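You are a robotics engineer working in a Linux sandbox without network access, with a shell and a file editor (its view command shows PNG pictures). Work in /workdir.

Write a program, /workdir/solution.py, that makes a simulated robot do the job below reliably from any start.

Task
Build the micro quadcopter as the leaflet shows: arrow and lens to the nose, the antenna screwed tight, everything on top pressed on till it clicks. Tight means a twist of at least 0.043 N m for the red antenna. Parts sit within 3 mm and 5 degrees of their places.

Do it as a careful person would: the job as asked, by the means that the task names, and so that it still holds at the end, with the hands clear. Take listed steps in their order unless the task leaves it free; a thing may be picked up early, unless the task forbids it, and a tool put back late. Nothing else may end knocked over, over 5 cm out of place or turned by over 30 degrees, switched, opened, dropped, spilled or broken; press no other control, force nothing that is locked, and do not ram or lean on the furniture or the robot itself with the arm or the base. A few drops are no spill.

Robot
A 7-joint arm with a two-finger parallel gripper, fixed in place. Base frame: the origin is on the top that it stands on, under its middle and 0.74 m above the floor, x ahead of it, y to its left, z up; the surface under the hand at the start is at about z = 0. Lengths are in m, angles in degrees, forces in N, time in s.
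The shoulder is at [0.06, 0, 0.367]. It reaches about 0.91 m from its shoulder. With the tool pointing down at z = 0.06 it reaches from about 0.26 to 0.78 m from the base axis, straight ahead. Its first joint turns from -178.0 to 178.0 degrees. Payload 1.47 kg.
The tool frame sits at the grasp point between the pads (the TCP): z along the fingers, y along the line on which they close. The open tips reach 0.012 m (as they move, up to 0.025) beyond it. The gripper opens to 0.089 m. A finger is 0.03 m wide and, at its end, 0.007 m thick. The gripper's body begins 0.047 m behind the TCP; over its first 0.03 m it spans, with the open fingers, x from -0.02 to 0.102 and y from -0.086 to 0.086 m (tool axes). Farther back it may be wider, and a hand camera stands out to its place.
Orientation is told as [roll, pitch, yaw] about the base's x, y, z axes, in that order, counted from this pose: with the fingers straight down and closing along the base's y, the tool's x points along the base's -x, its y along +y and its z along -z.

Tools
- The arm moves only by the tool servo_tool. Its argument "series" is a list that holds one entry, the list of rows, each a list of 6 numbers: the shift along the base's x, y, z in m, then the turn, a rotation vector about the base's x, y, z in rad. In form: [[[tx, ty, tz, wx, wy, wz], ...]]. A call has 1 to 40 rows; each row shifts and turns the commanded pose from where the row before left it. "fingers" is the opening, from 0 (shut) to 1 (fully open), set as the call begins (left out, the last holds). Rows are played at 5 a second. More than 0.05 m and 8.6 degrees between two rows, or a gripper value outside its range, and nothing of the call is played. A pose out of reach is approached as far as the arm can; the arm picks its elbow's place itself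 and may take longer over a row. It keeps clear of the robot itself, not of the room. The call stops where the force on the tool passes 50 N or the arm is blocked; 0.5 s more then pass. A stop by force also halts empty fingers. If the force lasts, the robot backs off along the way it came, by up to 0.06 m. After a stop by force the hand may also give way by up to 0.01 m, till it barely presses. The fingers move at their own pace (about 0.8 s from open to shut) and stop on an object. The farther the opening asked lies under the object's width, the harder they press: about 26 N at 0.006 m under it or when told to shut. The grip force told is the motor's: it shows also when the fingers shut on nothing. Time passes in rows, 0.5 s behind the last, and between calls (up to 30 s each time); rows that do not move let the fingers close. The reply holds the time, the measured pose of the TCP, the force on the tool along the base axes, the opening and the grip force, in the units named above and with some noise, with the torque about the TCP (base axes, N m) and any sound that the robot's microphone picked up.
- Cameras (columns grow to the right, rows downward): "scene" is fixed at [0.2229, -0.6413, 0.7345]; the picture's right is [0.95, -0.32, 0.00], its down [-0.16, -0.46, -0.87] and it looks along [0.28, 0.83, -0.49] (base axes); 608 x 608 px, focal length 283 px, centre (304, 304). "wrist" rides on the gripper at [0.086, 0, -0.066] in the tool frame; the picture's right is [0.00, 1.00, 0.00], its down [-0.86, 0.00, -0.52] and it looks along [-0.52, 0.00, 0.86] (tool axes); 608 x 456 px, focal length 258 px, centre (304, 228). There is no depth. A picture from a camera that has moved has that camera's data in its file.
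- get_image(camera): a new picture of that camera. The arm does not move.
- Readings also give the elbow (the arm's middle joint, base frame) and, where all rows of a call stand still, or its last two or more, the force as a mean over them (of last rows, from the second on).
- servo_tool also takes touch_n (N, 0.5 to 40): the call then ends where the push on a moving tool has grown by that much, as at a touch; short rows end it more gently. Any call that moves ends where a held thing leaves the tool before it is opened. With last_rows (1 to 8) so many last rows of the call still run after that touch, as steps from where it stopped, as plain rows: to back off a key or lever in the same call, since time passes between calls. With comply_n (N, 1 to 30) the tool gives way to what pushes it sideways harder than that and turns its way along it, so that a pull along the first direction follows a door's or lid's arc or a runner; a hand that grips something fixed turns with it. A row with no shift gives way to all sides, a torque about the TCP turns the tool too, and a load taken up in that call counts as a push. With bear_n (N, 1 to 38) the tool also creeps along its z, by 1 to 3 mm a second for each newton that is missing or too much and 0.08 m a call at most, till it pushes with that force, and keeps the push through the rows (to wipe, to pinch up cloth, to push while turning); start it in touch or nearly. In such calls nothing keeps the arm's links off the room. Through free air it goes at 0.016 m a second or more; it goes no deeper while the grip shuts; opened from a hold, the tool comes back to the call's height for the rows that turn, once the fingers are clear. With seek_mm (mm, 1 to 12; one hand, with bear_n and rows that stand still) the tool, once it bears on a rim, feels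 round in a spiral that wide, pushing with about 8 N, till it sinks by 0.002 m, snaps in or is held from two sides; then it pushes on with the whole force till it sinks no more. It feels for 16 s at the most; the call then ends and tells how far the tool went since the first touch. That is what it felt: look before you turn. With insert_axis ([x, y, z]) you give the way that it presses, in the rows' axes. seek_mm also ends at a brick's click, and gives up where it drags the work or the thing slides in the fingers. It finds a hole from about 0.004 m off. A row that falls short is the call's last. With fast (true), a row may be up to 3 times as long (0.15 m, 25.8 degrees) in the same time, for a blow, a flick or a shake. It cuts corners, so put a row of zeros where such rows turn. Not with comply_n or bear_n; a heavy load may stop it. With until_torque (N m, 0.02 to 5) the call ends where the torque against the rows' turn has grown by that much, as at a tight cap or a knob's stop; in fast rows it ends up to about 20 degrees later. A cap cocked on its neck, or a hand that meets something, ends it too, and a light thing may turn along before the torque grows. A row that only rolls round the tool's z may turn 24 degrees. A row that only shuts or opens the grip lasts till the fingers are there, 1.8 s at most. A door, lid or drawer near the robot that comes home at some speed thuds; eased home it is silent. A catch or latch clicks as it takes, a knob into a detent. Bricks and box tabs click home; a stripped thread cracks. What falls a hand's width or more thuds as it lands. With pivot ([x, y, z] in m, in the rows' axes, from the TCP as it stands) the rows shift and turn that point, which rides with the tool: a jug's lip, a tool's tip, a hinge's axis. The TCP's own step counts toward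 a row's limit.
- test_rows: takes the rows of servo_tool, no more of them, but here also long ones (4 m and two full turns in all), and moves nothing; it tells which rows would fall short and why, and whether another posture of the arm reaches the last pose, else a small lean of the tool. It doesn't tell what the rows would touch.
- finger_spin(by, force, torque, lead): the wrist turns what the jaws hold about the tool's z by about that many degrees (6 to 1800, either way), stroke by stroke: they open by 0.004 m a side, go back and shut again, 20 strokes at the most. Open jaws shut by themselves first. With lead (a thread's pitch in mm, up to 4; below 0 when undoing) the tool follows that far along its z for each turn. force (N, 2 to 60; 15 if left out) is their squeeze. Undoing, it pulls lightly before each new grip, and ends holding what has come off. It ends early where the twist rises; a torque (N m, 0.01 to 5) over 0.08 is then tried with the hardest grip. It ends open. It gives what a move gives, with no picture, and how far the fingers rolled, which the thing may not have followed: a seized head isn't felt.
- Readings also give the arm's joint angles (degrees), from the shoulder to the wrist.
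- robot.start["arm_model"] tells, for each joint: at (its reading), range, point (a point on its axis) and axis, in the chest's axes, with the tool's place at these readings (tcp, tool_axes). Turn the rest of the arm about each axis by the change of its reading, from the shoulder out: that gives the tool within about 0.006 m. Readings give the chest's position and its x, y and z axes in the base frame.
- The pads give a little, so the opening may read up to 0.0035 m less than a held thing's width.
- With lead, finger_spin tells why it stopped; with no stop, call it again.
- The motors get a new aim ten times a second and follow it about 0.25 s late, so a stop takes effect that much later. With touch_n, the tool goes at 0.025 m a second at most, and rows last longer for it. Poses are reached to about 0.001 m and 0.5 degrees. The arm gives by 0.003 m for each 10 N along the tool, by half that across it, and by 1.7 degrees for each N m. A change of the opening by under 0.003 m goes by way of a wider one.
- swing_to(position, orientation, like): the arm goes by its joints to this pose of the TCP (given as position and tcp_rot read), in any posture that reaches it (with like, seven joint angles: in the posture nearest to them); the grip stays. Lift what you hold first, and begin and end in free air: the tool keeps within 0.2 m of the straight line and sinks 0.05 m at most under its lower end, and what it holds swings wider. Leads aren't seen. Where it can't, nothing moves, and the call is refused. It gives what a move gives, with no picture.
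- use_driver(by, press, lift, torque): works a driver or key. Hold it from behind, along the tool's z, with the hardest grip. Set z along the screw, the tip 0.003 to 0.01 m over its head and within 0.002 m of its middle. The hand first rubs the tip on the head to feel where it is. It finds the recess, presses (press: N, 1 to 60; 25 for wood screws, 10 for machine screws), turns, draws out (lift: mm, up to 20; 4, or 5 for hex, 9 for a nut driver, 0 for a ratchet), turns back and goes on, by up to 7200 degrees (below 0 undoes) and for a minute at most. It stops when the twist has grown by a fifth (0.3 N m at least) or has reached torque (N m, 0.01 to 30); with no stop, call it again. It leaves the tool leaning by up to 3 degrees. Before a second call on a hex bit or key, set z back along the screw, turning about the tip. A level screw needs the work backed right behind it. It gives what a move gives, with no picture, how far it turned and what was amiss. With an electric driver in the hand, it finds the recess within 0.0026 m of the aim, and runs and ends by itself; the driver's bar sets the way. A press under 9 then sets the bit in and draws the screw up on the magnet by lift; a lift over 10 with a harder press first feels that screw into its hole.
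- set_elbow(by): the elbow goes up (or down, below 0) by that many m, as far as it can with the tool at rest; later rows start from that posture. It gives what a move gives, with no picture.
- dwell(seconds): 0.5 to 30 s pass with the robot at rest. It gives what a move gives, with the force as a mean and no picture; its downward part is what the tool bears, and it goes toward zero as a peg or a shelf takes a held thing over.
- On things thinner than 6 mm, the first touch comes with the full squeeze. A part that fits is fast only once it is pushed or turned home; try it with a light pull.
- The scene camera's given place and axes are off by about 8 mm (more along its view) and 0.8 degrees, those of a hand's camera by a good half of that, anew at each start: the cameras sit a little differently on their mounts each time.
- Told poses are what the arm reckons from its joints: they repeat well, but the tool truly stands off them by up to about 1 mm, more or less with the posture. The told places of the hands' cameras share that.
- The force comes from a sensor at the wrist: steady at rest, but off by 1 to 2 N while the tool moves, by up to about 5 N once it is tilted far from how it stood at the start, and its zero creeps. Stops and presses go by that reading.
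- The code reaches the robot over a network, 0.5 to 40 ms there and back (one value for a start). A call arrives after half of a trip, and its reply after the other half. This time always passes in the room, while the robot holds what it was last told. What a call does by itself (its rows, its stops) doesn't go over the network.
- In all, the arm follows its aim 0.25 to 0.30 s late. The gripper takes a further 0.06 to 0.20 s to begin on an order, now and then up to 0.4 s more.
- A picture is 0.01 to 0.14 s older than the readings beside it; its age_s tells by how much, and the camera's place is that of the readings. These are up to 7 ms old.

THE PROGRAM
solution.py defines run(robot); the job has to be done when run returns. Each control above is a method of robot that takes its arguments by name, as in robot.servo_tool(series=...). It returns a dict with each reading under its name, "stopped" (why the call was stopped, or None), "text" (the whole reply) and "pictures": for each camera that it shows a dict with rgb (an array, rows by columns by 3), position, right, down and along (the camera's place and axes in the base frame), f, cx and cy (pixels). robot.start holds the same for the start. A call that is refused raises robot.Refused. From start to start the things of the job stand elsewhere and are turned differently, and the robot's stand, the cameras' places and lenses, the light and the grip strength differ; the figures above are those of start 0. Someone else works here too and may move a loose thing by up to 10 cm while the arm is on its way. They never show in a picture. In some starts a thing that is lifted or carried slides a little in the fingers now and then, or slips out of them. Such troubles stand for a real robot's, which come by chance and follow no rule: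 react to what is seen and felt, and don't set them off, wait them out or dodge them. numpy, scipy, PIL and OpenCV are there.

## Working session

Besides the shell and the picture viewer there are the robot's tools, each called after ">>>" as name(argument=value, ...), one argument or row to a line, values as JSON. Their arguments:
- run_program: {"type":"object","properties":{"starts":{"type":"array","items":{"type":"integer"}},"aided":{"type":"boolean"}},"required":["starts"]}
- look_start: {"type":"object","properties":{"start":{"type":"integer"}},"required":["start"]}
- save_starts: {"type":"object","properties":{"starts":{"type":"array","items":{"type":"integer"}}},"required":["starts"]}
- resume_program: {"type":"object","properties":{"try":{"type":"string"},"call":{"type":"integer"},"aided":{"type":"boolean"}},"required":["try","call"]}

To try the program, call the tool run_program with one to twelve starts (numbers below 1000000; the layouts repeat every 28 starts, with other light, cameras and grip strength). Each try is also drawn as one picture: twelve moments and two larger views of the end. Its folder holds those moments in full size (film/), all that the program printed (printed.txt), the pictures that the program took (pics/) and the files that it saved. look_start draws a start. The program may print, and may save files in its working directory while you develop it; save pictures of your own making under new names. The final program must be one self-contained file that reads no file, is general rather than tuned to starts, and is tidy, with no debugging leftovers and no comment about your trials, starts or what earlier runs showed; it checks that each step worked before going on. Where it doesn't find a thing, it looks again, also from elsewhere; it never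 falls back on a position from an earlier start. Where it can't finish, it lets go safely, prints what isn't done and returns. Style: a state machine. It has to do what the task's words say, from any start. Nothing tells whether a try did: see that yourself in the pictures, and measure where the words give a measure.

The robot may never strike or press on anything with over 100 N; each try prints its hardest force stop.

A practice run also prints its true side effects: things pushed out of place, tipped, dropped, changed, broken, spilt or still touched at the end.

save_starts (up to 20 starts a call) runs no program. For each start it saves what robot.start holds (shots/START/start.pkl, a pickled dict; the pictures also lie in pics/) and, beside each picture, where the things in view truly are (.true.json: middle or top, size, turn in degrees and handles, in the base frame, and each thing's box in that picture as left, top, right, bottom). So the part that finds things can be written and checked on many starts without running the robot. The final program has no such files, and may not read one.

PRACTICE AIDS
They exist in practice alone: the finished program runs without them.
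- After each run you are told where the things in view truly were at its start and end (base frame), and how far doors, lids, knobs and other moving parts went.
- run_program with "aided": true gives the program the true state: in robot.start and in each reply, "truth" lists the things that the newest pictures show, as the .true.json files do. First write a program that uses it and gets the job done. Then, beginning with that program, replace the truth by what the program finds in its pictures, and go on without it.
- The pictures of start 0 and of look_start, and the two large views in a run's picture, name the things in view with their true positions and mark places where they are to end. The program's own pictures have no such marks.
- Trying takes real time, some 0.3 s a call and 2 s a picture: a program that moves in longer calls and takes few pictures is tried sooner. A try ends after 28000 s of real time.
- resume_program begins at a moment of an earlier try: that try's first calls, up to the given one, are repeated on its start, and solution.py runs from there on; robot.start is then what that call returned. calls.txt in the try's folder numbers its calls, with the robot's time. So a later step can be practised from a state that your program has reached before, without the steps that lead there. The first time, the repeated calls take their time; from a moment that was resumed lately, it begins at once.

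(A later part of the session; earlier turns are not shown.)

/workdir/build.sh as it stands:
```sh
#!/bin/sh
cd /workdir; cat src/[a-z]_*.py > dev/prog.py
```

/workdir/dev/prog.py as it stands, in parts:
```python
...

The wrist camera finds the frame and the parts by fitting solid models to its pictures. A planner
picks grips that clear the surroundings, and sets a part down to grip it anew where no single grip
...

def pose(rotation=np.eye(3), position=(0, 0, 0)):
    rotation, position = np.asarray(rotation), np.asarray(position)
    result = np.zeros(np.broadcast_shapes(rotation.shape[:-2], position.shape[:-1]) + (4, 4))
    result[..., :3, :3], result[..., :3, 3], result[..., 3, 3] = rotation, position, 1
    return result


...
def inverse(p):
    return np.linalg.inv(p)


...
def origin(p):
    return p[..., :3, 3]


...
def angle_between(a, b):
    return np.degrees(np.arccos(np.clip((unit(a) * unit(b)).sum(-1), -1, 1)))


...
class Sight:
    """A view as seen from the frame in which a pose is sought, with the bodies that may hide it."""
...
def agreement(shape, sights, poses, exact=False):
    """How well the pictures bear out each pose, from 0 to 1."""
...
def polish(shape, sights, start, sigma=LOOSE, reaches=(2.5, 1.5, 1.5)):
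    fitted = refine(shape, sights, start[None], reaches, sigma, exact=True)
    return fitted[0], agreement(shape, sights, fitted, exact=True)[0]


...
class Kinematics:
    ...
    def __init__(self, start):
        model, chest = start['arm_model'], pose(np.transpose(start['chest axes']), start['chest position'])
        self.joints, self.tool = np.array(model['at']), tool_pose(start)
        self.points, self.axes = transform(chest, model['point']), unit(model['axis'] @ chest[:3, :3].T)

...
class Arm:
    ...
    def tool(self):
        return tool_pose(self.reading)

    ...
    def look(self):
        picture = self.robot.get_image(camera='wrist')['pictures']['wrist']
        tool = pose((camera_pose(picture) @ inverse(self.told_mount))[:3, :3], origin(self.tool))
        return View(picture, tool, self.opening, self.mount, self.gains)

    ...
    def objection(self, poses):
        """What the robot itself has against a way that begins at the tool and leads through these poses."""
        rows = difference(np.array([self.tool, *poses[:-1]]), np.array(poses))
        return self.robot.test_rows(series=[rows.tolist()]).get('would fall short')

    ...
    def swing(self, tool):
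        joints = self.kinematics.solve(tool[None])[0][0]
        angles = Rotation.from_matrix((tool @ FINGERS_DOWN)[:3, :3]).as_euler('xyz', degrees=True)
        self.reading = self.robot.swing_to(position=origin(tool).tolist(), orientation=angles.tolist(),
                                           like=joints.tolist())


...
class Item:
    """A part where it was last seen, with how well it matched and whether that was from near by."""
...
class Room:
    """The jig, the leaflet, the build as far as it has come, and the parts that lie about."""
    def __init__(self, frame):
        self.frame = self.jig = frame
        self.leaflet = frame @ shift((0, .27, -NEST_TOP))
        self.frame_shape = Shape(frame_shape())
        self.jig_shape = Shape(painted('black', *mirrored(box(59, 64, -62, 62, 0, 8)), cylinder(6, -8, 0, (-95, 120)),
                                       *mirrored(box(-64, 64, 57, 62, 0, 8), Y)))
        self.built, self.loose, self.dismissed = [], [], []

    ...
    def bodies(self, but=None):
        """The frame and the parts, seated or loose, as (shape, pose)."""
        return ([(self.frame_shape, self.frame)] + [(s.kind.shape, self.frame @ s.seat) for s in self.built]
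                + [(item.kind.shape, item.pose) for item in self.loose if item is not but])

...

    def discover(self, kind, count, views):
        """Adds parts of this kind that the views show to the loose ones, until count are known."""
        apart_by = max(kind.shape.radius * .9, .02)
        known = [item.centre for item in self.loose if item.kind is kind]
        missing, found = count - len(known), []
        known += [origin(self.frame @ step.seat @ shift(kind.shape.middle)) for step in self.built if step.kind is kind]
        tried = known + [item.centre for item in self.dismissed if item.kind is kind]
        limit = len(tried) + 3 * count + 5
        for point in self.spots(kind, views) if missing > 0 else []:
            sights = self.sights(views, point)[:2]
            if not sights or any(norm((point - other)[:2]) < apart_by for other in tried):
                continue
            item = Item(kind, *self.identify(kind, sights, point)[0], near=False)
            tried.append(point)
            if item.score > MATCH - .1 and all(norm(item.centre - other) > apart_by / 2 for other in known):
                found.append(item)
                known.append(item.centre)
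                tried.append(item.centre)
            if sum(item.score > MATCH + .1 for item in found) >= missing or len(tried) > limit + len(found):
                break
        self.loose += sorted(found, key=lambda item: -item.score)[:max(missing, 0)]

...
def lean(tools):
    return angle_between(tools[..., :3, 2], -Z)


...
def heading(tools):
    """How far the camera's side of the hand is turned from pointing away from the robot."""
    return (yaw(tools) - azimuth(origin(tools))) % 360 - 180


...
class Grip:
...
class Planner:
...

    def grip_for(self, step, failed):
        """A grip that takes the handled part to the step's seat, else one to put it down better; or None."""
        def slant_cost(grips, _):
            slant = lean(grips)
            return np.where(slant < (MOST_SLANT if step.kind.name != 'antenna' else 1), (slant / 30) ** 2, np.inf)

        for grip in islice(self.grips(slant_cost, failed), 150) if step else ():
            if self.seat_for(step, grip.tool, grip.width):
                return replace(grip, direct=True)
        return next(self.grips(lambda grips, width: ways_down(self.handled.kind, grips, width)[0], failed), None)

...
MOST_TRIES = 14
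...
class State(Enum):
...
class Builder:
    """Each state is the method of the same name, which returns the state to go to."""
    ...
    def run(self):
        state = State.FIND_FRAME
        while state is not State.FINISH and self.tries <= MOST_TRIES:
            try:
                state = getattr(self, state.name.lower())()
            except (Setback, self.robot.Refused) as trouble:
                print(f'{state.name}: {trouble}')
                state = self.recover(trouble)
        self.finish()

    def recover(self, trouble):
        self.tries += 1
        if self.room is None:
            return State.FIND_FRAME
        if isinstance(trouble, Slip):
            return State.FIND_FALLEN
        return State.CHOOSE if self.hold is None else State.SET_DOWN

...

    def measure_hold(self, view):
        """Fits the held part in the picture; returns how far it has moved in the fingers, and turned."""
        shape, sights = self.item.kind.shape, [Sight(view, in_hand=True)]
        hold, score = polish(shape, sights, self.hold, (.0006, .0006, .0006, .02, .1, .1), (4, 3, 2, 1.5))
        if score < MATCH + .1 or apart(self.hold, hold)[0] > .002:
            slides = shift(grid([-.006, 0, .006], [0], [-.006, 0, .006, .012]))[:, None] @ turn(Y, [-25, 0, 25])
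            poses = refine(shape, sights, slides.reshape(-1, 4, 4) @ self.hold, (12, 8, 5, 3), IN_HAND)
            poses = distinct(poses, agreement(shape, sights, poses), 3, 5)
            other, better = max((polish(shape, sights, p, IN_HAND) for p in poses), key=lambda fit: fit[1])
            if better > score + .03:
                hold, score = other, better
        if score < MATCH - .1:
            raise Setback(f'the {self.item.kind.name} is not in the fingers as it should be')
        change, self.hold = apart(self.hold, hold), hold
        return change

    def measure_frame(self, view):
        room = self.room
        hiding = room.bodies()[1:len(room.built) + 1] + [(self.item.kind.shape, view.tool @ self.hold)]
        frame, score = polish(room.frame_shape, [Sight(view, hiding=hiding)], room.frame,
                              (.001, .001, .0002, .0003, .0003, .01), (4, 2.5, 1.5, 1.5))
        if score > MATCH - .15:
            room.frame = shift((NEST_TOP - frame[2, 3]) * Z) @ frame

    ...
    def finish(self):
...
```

```bash
cd /workdir && cat > dev/trace.py <<'EOF'


# ---- development trace
import pickle, time, traceback
RESUME = None
class _Proxy:
    def __init__(s, robot, out, n=0):
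        s._r, s._out, s.n, s.start, s.Refused, s.clock = robot, out, n, robot.start, robot.Refused, 0
    def __getattr__(s, name):
        f = getattr(s._r, name)
        def call(**kw):
            s.n += 1
            try:
                r = f(**kw)
            except s._r.Refused as e:
                s._out(f'  #{s.n} {name} REFUSED {e}'); raise
            s.clock = r.get('clock', s.clock)
            if name == 'test_rows':
                if r.get('would fall short'): s._out(f"  #{s.n} test_rows {str(r.get('would fall short'))[:200]}")
            elif name == 'get_image':
                s._out(f'  #{s.n} image')
            else:
                rows = len(kw['series'][0]) if 'series' in kw else ''
                opts = {k: (round(v, 3) if isinstance(v, float) else v) for k, v in kw.items() if k not in ('series', 'position', 'orientation', 'like')}
                s._out(f"  #{s.n} t={s.clock} {name} {rows} {opts} p={r['position']} rot={r['tcp_rot']} F={r['force']} w={r['grip_width']} g={r['finger_force']}"
                       + (f" STOP {r['stopped']}" if r.get('stopped') else '') + (f" HEARD {r['heard']}" if r.get('heard') else ''))
            return r
        return call
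def _fmt(p):
    return f"({p[0,3]*1e3:.1f},{p[1,3]*1e3:.1f},{p[2,3]*1e3:.1f}) tilt {angle_between(p[:3,2],Z):.1f} yaw {np.degrees(np.arctan2(p[1,0],p[0,0])):.1f}"
def _snap(b):
    r = b.room; it = lambda i: (i.kind.name, i.pose.copy(), i.score, i.near, i.trouble)
    return dict(mount=b.arm.mount, told=b.arm.told_mount, gains=b.arm.gains, tool=b.arm.tool, opening=b.arm.opening, hold=b.hold, failed=list(b.failed), tries=b.tries, surveys=b.surveys,
                plan=b.plan and dict(b.plan.__dict__), clicked=b.clicked,
                room=r and dict(frame=r.frame, jig=r.jig, leaflet=r.leaflet, built=len(r.built), loose=[it(i) for i in r.loose], dismissed=[it(i) for i in r.dismissed]),
                item=r.loose.index(b.item) if r and b.item in r.loose else None)
def _restore(b, s):
    kinds = {st.kind.name: st.kind for st in b.steps}; it = lambda t: Item(kinds[t[0]], *t[1:])
    b.arm.mount, b.arm.told_mount, b.arm.gains = s['mount'], s['told'], s['gains']
    b.hold, b.failed, b.tries, b.surveys, b.clicked = s['hold'], s['failed'], s['tries'], s['surveys'], s['clicked']
    b.plan = s['plan'] and Grip(**s['plan'])
    if s['room']:
        q = s['room']; b.room = r = Room(q['frame']); r.jig, r.leaflet, r.built = q['jig'], q['leaflet'], b.steps[:q['built']]
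        r.loose, r.dismissed = [it(t) for t in q['loose']], [it(t) for t in q['dismissed']]
        b.item = None if s['item'] is None else r.loose[s['item']]
def run(robot):
    tf, lf = open('trace.txt', 'w'), open('log.pkl', 'wb')
    def out(s): tf.write(s + '\n'); tf.flush()
    def log(*a): pickle.dump(a, lf); lf.flush()
    px = _Proxy(robot, out, RESUME[1] if RESUME else 0)
    if RESUME:
        px.start = {**RESUME[3], **{k: v for k, v in robot.start.items() if k not in ('pictures', 'arm_model')}}
        px.start['pictures'] = RESUME[3]['pictures']
    start0 = RESUME[3] if RESUME else {k: ({c: {a: b for a, b in p.items() if a != 'rgb'} for c, p in v.items()} if k == 'pictures' else v) for k, v in robot.start.items()}
    log('start', start0)
    if RESUME:
        now, px.start = px.start, start0
    b = Builder(px)
    if RESUME:
        b.arm.reading = now; _restore(b, RESUME[2])
    def wrap(cls, name, before=None, after=None):
        f = getattr(cls, name)
        def g(*a, **k):
            t = time.process_time()
            if before: before(*a, **k)
            try:
                r = f(*a, **k)
            except Setback as e:
                out(f'  !! {name}: {e}'); raise
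            if after: after(r, time.process_time() - t, *a, **k)
            return r
        setattr(cls, name, g)
    for st in State:
        n = st.name.lower()
        def before(s, n=n):
            out(f"== {n} #{px.n} t={px.clock} tries={s.tries} built={len(s.room.built) if s.room else 0} " + (f'{s.item.kind.name} {_fmt(s.item.pose)} score {s.item.score:.2f}' if s.item else ''))
            log('state', n, px.n, _snap(s))
        wrap(Builder, n, before)
    wrap(Arm, 'look', after=lambda v, t, s: log('view', px.n, v.tool, v.opening, v.mount, s.gains, v.focal, v.centre))
    wrap(Builder, 'discover', after=lambda r, t, s, v: out(f'  discover {t:.1f}s frame {_fmt(s.room.frame)}\n' + '\n'.join(f'     {i.kind.name} {_fmt(i.pose)} {i.score:.2f}' for i in s.room.loose)))
    wrap(Builder, 'measure_hold', after=lambda r, t, s, v: (out(f'  hold moved {r[0]*1e3:.2f} turned {r[1]:.1f} score {agreement(s.item.kind.shape,[Sight(v,in_hand=True)],s.hold[None],True)[0]:.2f} part {_fmt(s.arm.tool@s.hold)}'), log('hold', px.n, s.item.kind.name, s.hold)))
    wrap(Builder, 'measure_frame', after=lambda r, t, s, v: out(f'  frame {_fmt(s.room.frame)}'))
    wrap(Planner, 'grip_for', after=lambda r, t, s, *a: out(f'  grip_for {t:.1f}s ' + (f'direct={r.direct} w={r.width*1e3:.1f} open={r.opening*1e3:.1f} lean={lean(s.handled.pose@r.tool):.0f} slant={lean(r.tool):.0f} heading={heading(s.handled.pose@r.tool):.0f} at={(origin(r.tool)*1e3).round(1)}' if r else 'None')))
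    wrap(Room, 'confirm', after=lambda r, t, s, item, *a: out(f'  confirm {r} {_fmt(item.pose)}'))
    def seat_fit(r, t, s, item, views, clicked):
        sights = [Sight(view, hiding=s.bodies(but=item)) for view in views]
        fitted, score = polish(item.kind.shape, sights, item.pose, (.0005, .0005, .003, .02, .02, .05), (4, 3, 2, 1.5))
        out(f'  on_seat {r} clicked={clicked} score {score:.2f} off {_fmt(inverse(item.pose)@fitted)}')
    wrap(Room, 'on_seat', after=seat_fit)
    try:
        if RESUME:
            first = State[RESUME[0].upper()]
            state = first
            while state is not State.FINISH and b.tries <= MOST_TRIES:
                try:
                    state = getattr(b, state.name.lower())()
                except (Setback, b.robot.Refused) as trouble:
                    print(f'{state.name}: {trouble}')
                    state = b.recover(trouble)
                if len(RESUME) > 4 and len(b.room.built) >= RESUME[4]: break
            b.finish()
        else:
            b.run()
    except Exception:
        out(traceback.format_exc()); raise
    finally:
        print(f'clock {px.clock} calls {px.n} cpu {time.process_time():.0f}')
EOF
cat > mk.sh <<'EOF'
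#!/bin/sh
# traced development build
cd /workdir; ./build.sh; cat dev/prog.py dev/trace.py > solution.py; python -c "import solution"
EOF
chmod +x mk.sh; ./mk.sh
```

```text
(no output)
```

>>> run_program(
  starts=[0],
)

```text
start 0: the program ran to its end; ended at 1085 s after 671 calls; force stops 0; side effects: none; picture: runs/011_start0/film.png
truly, at the start (base frame, m): green flight controller middle [0.553, 0.336, 0.025], turned 11.0 degrees; blue camera middle [0.252, 0.205, 0.028], turned -8.0 degrees; yellow cover middle [0.614, 0.215, 0.031], turned -27.0 degrees; slim purple battery middle [0.611, 0.116, 0.01], turned 100.0 degrees; red antenna middle [0.21, 0.232, 0.048], turned -66.0 degrees; white duct middle [0.187, 0.154, 0.029], turned 162.0 degrees; white duct middle [0.115, 0.376, 0.029], turned -124.0 degrees; white duct middle [0.427, 0.156, 0.029], turned -147.0 degrees; white duct middle [0.478, 0.384, 0.029], turned 168.0 degrees; orange propeller middle [0.272, 0.107, 0.007], turned -138.0 degrees; orange propeller middle [0.717, 0.339, 0.007], turned -179.0 degrees; green propeller middle [0.348, 0.107, 0.007], turned -30.0 degrees; green propeller middle [0.633, 0.389, 0.025], turned 159.0 degrees; grey wire reel middle [-0.015, 0.649, 0.377], turned 180.0 degrees; quadcopter leaflet middle [0.403, 0.542, 0.133], turned -2.0 degrees; carbon frame middle [0.375, 0.28, 0.042], turned 0.0 degrees
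truly, at the end (base frame, m): blue camera middle [0.376, 0.228, 0.047], turned 1.0 degrees; yellow cover middle [0.375, 0.28, 0.05], turned 0.0 degrees; slim purple battery middle [0.375, 0.28, 0.066], turned 0.0 degrees; red antenna middle [0.375, 0.327, 0.072], turned -85.0 degrees; white duct middle [0.325, 0.238, 0.048], turned 125.0 degrees; white duct middle [0.115, 0.376, 0.029], turned -124.0 degrees; white duct middle [0.427, 0.156, 0.029], turned -147.0 degrees; white duct middle [0.555, 0.26, 0.029], turned 108.0 degrees; orange propeller middle [0.272, 0.107, 0.007], turned -138.0 degrees; green propeller middle [0.348, 0.107, 0.007], turned -30.0 degrees; carbon frame middle [0.375, 0.28, 0.042], turned 0.0 degrees; blue jig board middle [0.375, 0.28, 0.017], turned 0.0 degrees; quadcopter leaflet middle [0.403, 0.542, 0.133], turned -2.0 degrees
GRIP: the cover slipped out of the fingers
SEAT: the battery slipped out of the fingers
Not done: duct, duct, duct, orange propeller, green propeller, green propeller, orange propeller.
clock 1085.4 calls 671 cpu 128
```

View /workdir/runs/011_start0/film.png

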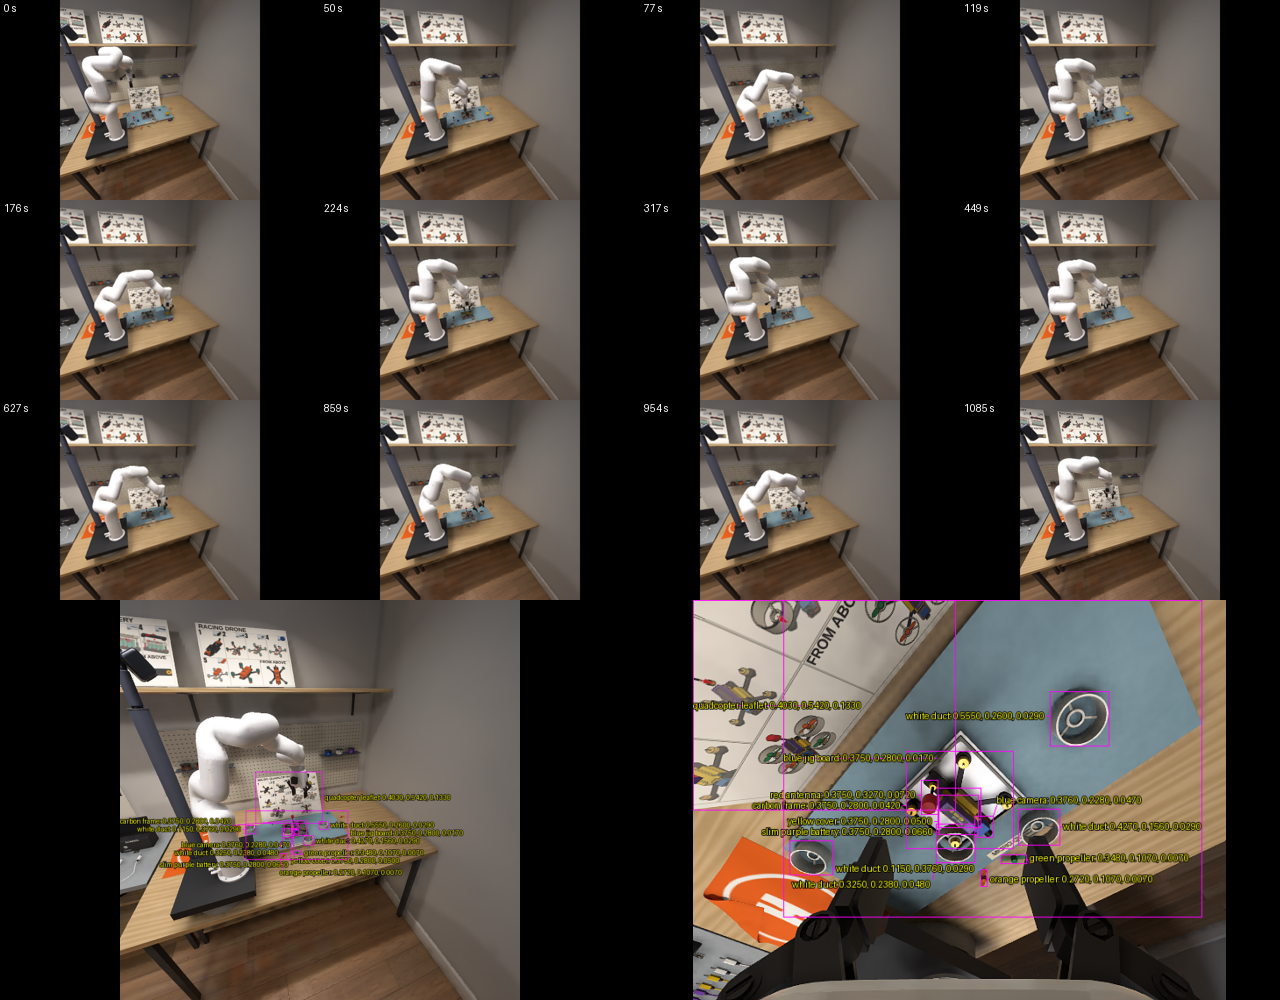

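```bash
cd /workdir; grep -v 'image$' runs/011_start0/trace.txt | cut -c1-230 | head -110
```

```text
== find_frame #0 t=0 tries=0 built=0 
  #1 t=1.1 servo_tool 1 {'fingers': 1.0} p=[0.243, 0.4277, 0.3767] rot=[0.0, 0.0, 0.0] F=[0.1, 0.0, -0.1] w=0.0887 g=0.0
  #2 t=4.1 swing_to  {} p=[0.3783, 0.2758, 0.3402] rot=[0.1, 0.0, -139.2] F=[-0.4, 0.0, -0.1] w=0.0887 g=0.0
  #6 t=8.1 servo_tool 14 {'fingers': 1.0} p=[0.1131, 0.2884, 0.2324] rot=[0.1, 0.0, -104.8] F=[-0.3, -0.3, 0.1] w=0.0887 g=0.0
  #9 t=10.8 servo_tool 10 {'fingers': 1.0} p=[0.2734, 0.402, 0.2317] rot=[-0.3, -0.1, -120.1] F=[-0.1, -0.6, 0.3] w=0.0887 g=0.0
  #12 t=13.6 servo_tool 11 {'fingers': 1.0} p=[0.4449, 0.2511, 0.2322] rot=[-0.1, 0.1, -149.8] F=[-0.3, -0.2, 0.2] w=0.0887 g=0.2
  #15 t=16.3 servo_tool 10 {'fingers': 1.0} p=[0.584, 0.3722, 0.2325] rot=[0.2, 0.2, -150.3] F=[-0.5, -0.3, 0.0] w=0.0887 g=0.0
  #18 t=18.9 servo_tool 10 {'fingers': 1.0} p=[0.7336, 0.2327, 0.2319] rot=[0.0, -0.2, -164.7] F=[-0.1, -0.3, 0.1] w=0.0887 g=0.0
  #21 t=23.1 servo_tool 16 {'fingers': 1.0} p=[0.3785, 0.2864, 0.1278] rot=[-0.1, -0.1, -135.1] F=[0.4, 0.4, 0.3] w=0.0887 g=0.0
  #24 t=26.9 servo_tool 16 {'fingers': 1.0} p=[0.3556, 0.2515, 0.1242] rot=[-18.9, 6.3, 148.9] F=[-0.5, 0.4, -0.1] w=0.0887 g=0.0
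  #27 t=33.8 servo_tool 31 {'fingers': 1.0} p=[0.3608, 0.2807, 0.1279] rot=[0.0, -0.1, -15.0] F=[-0.3, -0.2, -0.1] w=0.0887 g=0.0
  discover 14.2s frame (374.9,279.8,26.0) tilt 0.0 yaw -0.0
     flight controller (552.9,335.7,18.0) tilt 0.0 yaw 11.0 0.66
     camera (253.3,210.5,18.6) tilt 2.4 yaw -7.9 0.91
     cover (614.0,214.9,18.0) tilt 0.0 yaw -27.1 0.65
     battery (614.2,111.0,8.4) tilt 29.3 yaw -84.3 0.40
     antenna (210.1,231.8,18.0) tilt 0.0 yaw -50.1 0.72
     duct (478.1,383.8,18.0) tilt 0.0 yaw 48.0 0.76
     duct (115.2,375.7,18.0) tilt 0.0 yaw 116.4 0.71
     duct (187.1,153.0,18.0) tilt 0.0 yaw -77.2 0.57
     duct (331.4,275.6,18.1) tilt 52.6 yaw 73.5 0.45
     orange propeller (716.9,338.6,0.1) tilt 0.0 yaw -178.7 0.89
     orange propeller (272.0,106.7,0.1) tilt 0.0 yaw -138.1 0.79
     green propeller (633.0,388.6,18.1) tilt 0.0 yaw 159.2 0.85
     green propeller (347.9,106.7,0.1) tilt 0.0 yaw 149.3 0.75
== choose #28 t=33.8 tries=0 built=0 
== inspect #28 t=33.8 tries=0 built=0 flight controller (552.9,335.7,18.0) tilt 0.0 yaw 11.0 score 0.66
  #30 t=53.8 servo_tool 18 {'fingers': 1.0} p=[0.5534, 0.337, 0.1038] rot=[-0.2, -0.2, -120.1] F=[-0.1, -0.4, 0.0] w=0.0887 g=0.0
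  #33 t=58.5 servo_tool 20 {'fingers': 1.0} p=[0.5319, 0.3196, 0.0996] rot=[-19.5, 3.9, 134.4] F=[-0.8, 1.2, -0.4] w=0.0887 g=0.0
== grip #34 t=58.5 tries=0 built=0 flight controller (552.8,335.5,18.0) tilt 0.0 yaw 10.6 score 0.67
  grip_for 1.9s direct=False w=32.6 open=48.6 lean=0 slant=0 heading=-24 at=[ 0.  0. 26.]
  #35 t=62.1 servo_tool 1 {'fingers': 0.547} p=[0.5317, 0.3193, 0.0993] rot=[-19.5, 3.9, 134.4] F=[-0.4, 0.7, -0.3] w=0.049 g=0.0
  #37 t=65.7 servo_tool 14 {} p=[0.5529, 0.3355, 0.0844] rot=[-0.1, -0.3, -169.4] F=[-0.2, -0.3, -0.2] w=0.049 g=0.1
  confirm True (552.9,335.5,18.0) tilt 0.0 yaw 10.7
  #40 t=68.3 servo_tool 9 {'touch_n': 4} p=[0.5534, 0.3354, 0.0435] rot=[-0.3, 0.4, -169.4] F=[-0.2, 0.1, -0.2] w=0.049 g=0.0
  #41 t=69.1 servo_tool 1 {'touch_n': 4} p=[0.5524, 0.3354, 0.0442] rot=[0.2, 0.1, -169.4] F=[-0.2, 0.2, -0.3] w=0.049 g=0.0
  #42 t=70.6 servo_tool 1 {'fingers': 0.0} p=[0.5522, 0.3356, 0.0443] rot=[0.2, 0.1, -169.4] F=[-0.2, 0.1, 0.0] w=0.0326 g=26.0
  #43 t=72.2 servo_tool 4 {} p=[0.5533, 0.3357, 0.0832] rot=[-0.1, -0.2, -169.4] F=[0.2, -0.1, 0.0] w=0.0326 g=26.0
  hold moved 0.16 turned 0.3 score 0.62 part (553.7,335.9,56.8) tilt 0.7 yaw 10.7
== set_down #44 t=72.2 tries=0 built=0 flight controller (552.9,335.5,18.0) tilt 0.0 yaw 10.7 score 0.67
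  #46 t=74.7 servo_tool 9 {} p=[0.5348, 0.2792, 0.0703] rot=[0.4, 0.2, -142.0] F=[-0.2, 0.0, -0.4] w=0.0326 g=25.7
  hold moved 0.08 turned 0.5 score 0.60 part (535.3,279.4,43.9) tilt 0.7 yaw 38.3
  #48 t=76.6 servo_tool 6 {'touch_n': 3} p=[0.5338, 0.2789, 0.0468] rot=[0.1, 0.5, -142.1] F=[0.0, -0.2, 0.2] w=0.0326 g=26.2
  #49 t=77.3 servo_tool 1 {'touch_n': 3} p=[0.5344, 0.2799, 0.0478] rot=[0.1, 0.5, -142.1] F=[-0.2, -0.2, 0.0] w=0.0326 g=25.9
  #50 t=79.2 servo_tool 5 {'touch_n': 2} p=[0.5344, 0.2789, 0.0443] rot=[0.1, 0.6, -142.1] F=[0.2, -0.5, 0.3] w=0.0326 g=25.9 STOP stopped in row 5: the force on the tool changed by as much as was asked; the commanded pose now lie
  #51 t=80.2 servo_tool 1 {'fingers': 0.524} p=[0.5344, 0.2789, 0.0443] rot=[0.1, 0.6, -142.1] F=[0.0, -0.2, 0.1] w=0.0469 g=0.0
  #52 t=81.7 servo_tool 5 {} p=[0.5341, 0.2793, 0.0841] rot=[0.4, 0.3, -142.1] F=[-0.1, -0.2, -0.4] w=0.0469 g=0.1
== inspect #52 t=81.7 tries=1 built=0 flight controller (534.9,279.3,17.9) tilt 0.3 yaw 38.2 score 0.67
  #54 t=83.6 servo_tool 6 {'fingers': 1.0} p=[0.5365, 0.2809, 0.104] rot=[0.0, 0.0, -149.9] F=[-0.1, -0.4, -0.2] w=0.0887 g=0.0
  #57 t=87.9 servo_tool 18 {'fingers': 1.0} p=[0.5097, 0.2665, 0.0984] rot=[20.0, 0.3, -60.2] F=[0.0, 0.8, -0.1] w=0.0887 g=0.0
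== grip #58 t=87.9 tries=1 built=0 flight controller (535.1,279.4,18.0) tilt 0.0 yaw 38.3 score 0.60
  grip_for 1.9s direct=True w=32.6 open=48.6 lean=0 slant=0 heading=8 at=[19.  0. 26.]
  #59 t=91.7 servo_tool 1 {'fingers': 0.547} p=[0.5098, 0.2664, 0.0985] rot=[20.0, 0.3, -60.3] F=[-0.2, 0.6, -0.2] w=0.049 g=0.0
  #61 t=95.7 servo_tool 17 {} p=[0.5494, 0.2915, 0.0839] rot=[0.0, 0.0, -141.7] F=[-0.4, -0.1, 0.4] w=0.049 g=0.1
  confirm True (535.0,279.5,18.0) tilt 0.0 yaw 38.3
  #64 t=98.1 servo_tool 8 {'touch_n': 4} p=[0.5499, 0.291, 0.0434] rot=[0.0, 0.0, -141.7] F=[-0.2, 0.0, 0.1] w=0.049 g=0.0
  #65 t=98.9 servo_tool 1 {'touch_n': 4} p=[0.5508, 0.2919, 0.0445] rot=[0.0, 0.0, -141.7] F=[0.1, -0.2, 0.2] w=0.049 g=0.2
  #66 t=100.0 servo_tool 1 {'fingers': 0.0} p=[0.5508, 0.2917, 0.0443] rot=[0.0, 0.0, -141.7] F=[-0.2, -0.1, 0.2] w=0.0326 g=25.7
  #67 t=101.4 servo_tool 4 {} p=[0.549, 0.2912, 0.0842] rot=[0.0, 0.0, -141.7] F=[-0.4, 0.0, -0.3] w=0.0326 g=26.2
  hold moved 0.14 turned 0.4 score 0.65 part (533.2,278.9,58.0) tilt 0.3 yaw 38.0
== seat #68 t=101.4 tries=1 built=0 flight controller (535.0,279.5,18.0) tilt 0.0 yaw 38.3 score 0.60
  #70 t=104.5 servo_tool 12 {} p=[0.395, 0.2795, 0.0849] rot=[0.0, 0.3, -179.6] F=[0.0, -0.3, 0.1] w=0.0326 g=26.3
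  hold moved 0.19 turned 0.7 score 0.67 part (374.9,279.4,58.7) tilt 0.7 yaw -0.2
  frame (375.1,279.7,26.0) tilt 0.0 yaw -0.1
  #72 t=105.9 servo_tool 3 {'touch_n': 3} p=[0.3945, 0.2801, 0.0749] rot=[-0.3, 1.0, -179.6] F=[-0.2, -0.4, -0.2] w=0.0326 g=25.6
  #73 t=106.7 servo_tool 1 {'touch_n': 3} p=[0.3959, 0.2798, 0.0748] rot=[-0.3, 0.9, -179.6] F=[-0.2, 0.1, 0.1] w=0.0326 g=26.4
  #74 t=109.6 servo_tool 13 {'touch_n': 10} p=[0.3951, 0.2801, 0.0633] rot=[-0.3, 0.9, -179.6] F=[-0.6, -0.6, 0.9] w=0.0326 g=25.6 STOP stopped in row 12: the force on the tool changed by as much as was asked; the commanded pose n
  #75 t=112.3 servo_tool 12 {'touch_n': 22} p=[0.3952, 0.2801, 0.0633] rot=[-0.3, 0.9, -179.6] F=[-0.4, -0.6, 1.5] w=0.0326 g=25.6 STOP stopped in row 11: the force on the tool changed by as much as was asked; the commanded pose n
  #76 t=113.5 servo_tool 1 {'fingers': 0.445} p=[0.3952, 0.2801, 0.0632] rot=[-0.3, 0.9, -179.1] F=[-0.1, 0.0, 0.1] w=0.0401 g=0.1
  #77 t=115.1 servo_tool 5 {} p=[0.3951, 0.2797, 0.1029] rot=[-0.3, 0.9, -179.1] F=[-0.6, 0.2, -0.1] w=0.0401 g=0.0
== check #77 t=115.1 tries=1 built=0 flight controller (375.4,280.1,36.9) tilt 0.0 yaw -0.2 score 0.60
  on_seat True clicked=False score 0.64 off (0.1,0.3,-0.3) tilt 0.2 yaw 0.6
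== choose #78 t=115.1 tries=0 built=1 
== inspect #78 t=115.1 tries=0 built=1 camera (253.3,210.5,18.6) tilt 2.4 yaw -7.9 score 0.91
  #80 t=119.4 servo_tool 15 {'fingers': 1.0} p=[0.2729, 0.2259, 0.1019] rot=[20.3, 0.6, 135.1] F=[0.7, -0.6, 0.0] w=0.0887 g=0.0
  #83 t=127.0 servo_tool 34 {'fingers': 1.0} p=[0.2696, 0.2263, 0.1034] rot=[-19.7, 4.2, -30.7] F=[0.6, -0.8, -0.3] w=0.0887 g=0.2
== grip #84 t=127.0 tries=0 built=1 camera (253.2,210.8,18.0) tilt 0.0 yaw -7.5 score 0.90
  grip_for 0.3s direct=True w=18.6 open=34.6 lean=20 slant=20 heading=36 at=[ 0.  -7.9 33.6]
  #85 t=134.5 servo_tool 1 {'fingers': 0.389} p=[0.2696, 0.2263, 0.1034] rot=[-19.7, 4.2, -30.8] F=[0.8, -0.9, -0.3] w=0.0354 g=0.0
  #87 t=141.3 servo_tool 28 {} p=[0.2532, 0.2035, 0.0909] rot=[-0.1, 20.3, -97.4] F=[-0.4, -0.4, 0.2] w=0.0347 g=0.2
  confirm True (253.1,210.9,18.0) tilt 0.0 yaw -7.9
  #90 t=143.6 servo_tool 8 {'touch_n': 4} p=[0.2529, 0.2024, 0.0528] rot=[0.0, 20.1, -97.9] F=[-0.2, -0.3, 0.0] w=0.0347 g=0.1
  #91 t=144.4 servo_tool 1 {'touch_n': 4} p=[0.2517, 0.2029, 0.0514] rot=[0.0, 20.1, -97.9] F=[-0.4, -0.4, 0.4] w=0.0354 g=0.1
  #92 t=145.6 servo_tool 1 {'fingers': 0.0} p=[0.2517, 0.2028, 0.0513] rot=[0.0, 20.0, -97.9] F=[-0.4, -0.3, 0.5] w=0.019 g=25.6
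  #93 t=147.1 servo_tool 5 {} p=[0.2522, 0.2036, 0.0916] rot=[0.0, 20.0, -97.9] F=[-0.1, -0.6, 0.1] w=0.019 g=25.5
  hold moved 0.33 turned 0.6 score 0.73 part (253.3,211.4,58.3) tilt 0.6 yaw -7.9
== seat #94 t=147.1 tries=0 built=1 camera (253.1,210.9,18.0) tilt 0.0 yaw -7.9 score 0.90
  #96 t=153.1 servo_tool 23 {} p=[0.3753, 0.2248, 0.0859] rot=[-0.1, 20.4, -90.4] F=[-0.6, -0.6, 0.2] w=0.0187 g=25.7
  hold moved 0.49 turned 1.0 score 0.68 part (375.4,233.3,52.6) tilt 1.0 yaw -0.7
  frame (375.4,279.7,26.0) tilt 0.0 yaw -0.0
  #98 t=154.4 servo_tool 3 {'touch_n': 3} p=[0.3755, 0.2256, 0.0782] rot=[-0.6, 19.3, -89.9] F=[-0.7, -0.4, 0.3] w=0.0187 g=25.7
  #99 t=155.6 servo_tool 1 {'touch_n': 3} p=[0.3753, 0.2256, 0.0776] rot=[-1.0, 19.4, -90.1] F=[-0.6, -0.8, -0.1] w=0.0187 g=26.6
  #100 t=157.8 servo_tool 11 {'touch_n': 10} p=[0.3756, 0.2252, 0.0706] rot=[-0.2, 19.8, -89.7] F=[-0.8, -0.5, 1.5] w=0.0187 g=25.5 STOP stopped in row 9: the force on the tool changed by as much as was asked; the commanded pose n
  #101 t=158.8 servo_tool 1 {'fingers': 0.288} p=[0.3756, 0.2251, 0.0704] rot=[-0.2, 19.8, -89.7] F=[-0.5, -0.7, 0.2] w=0.0258 g=0.1
  #102 t=160.4 servo_tool 5 {} p=[0.3762, 0.225, 0.1098] rot=[-0.2, 19.8, -89.7] F=[-0.4, -0.6, 0.5] w=0.0258 g=0.0
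== check #102 t=160.4 tries=0 built=1 camera (375.5,233.4,37.3) tilt 0.5 yaw 0.1 score 0.90
  on_seat True clicked=True score 0.73 off (0.1,0.2,0.2) tilt 0.2 yaw 0.1
== choose #103 t=160.4 tries=0 built=2 
== inspect #103 t=160.4 tries=0 built=2 cover (614.0,214.7,18.0) tilt 0.0 yaw -27.3 score 0.70
  #105 t=164.5 servo_tool 13 {'fingers': 1.0} p=[0.6144, 0.2165, 0.11] rot=[-0.2, -0.2, -134.8] F=[-0.2, -0.2, 0.2] w=0.0887 g=0.1
  #108 t=169.2 servo_tool 20 {'fingers': 1.0} p=[0.5908, 0.203, 0.1053] rot=[-19.7, 3.0, 119.2] F=[0.4, 0.3, -0.3] w=0.0887 g=0.1
== grip #109 t=169.2 tries=0 built=2 cover (613.8,214.6,18.0) tilt 0.0 yaw -27.3 score 0.62
  grip_for 0.1s direct=True w=38.4 open=54.4 lean=0 slant=0 heading=42 at=[-0.  0. 31.]
  #110 t=171.1 servo_tool 1 {'fingers': 0.612} p=[0.5906, 0.2031, 0.1053] rot=[-19.6, 3.0, 119.2] F=[0.1, 0.5, -0.2] w=0.0547 g=0.1
  #112 t=176.2 servo_tool 22 {} p=[0.6147, 0.2142, 0.0891] rot=[-0.2, 0.0, -117.3] F=[0.0, -0.4, 0.6] w=0.0547 g=0.0
  confirm True (613.9,214.6,18.0) tilt 0.0 yaw -27.4
  #115 t=178.7 servo_tool 9 {'touch_n': 4} p=[0.6132, 0.2136, 0.0482] rot=[-0.2, 0.0, -117.3] F=[-0.4, -0.4, 0.3] w=0.0547 g=0.2
  #116 t=179.5 servo_tool 1 {'touch_n': 4} p=[0.6139, 0.2152, 0.049] rot=[0.3, 0.0, -117.3] F=[0.2, -0.2, -0.1] w=0.0547 g=0.0
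  #117 t=181.2 servo_tool 1 {'fingers': 0.0} p=[0.6138, 0.2155, 0.0495] rot=[0.3, 0.0, -117.3] F=[0.0, -0.4, 0.2] w=0.0384 g=25.2
  #118 t=183.4 servo_tool 4 {} p=[0.6138, 0.2145, 0.0884] rot=[-0.2, 0.1, -117.3] F=[-0.1, -0.2, 0.3] w=0.0 g=21.0 STOP stopped in row 4: the held thing left the tool; the commanded pose is now the measured one
```

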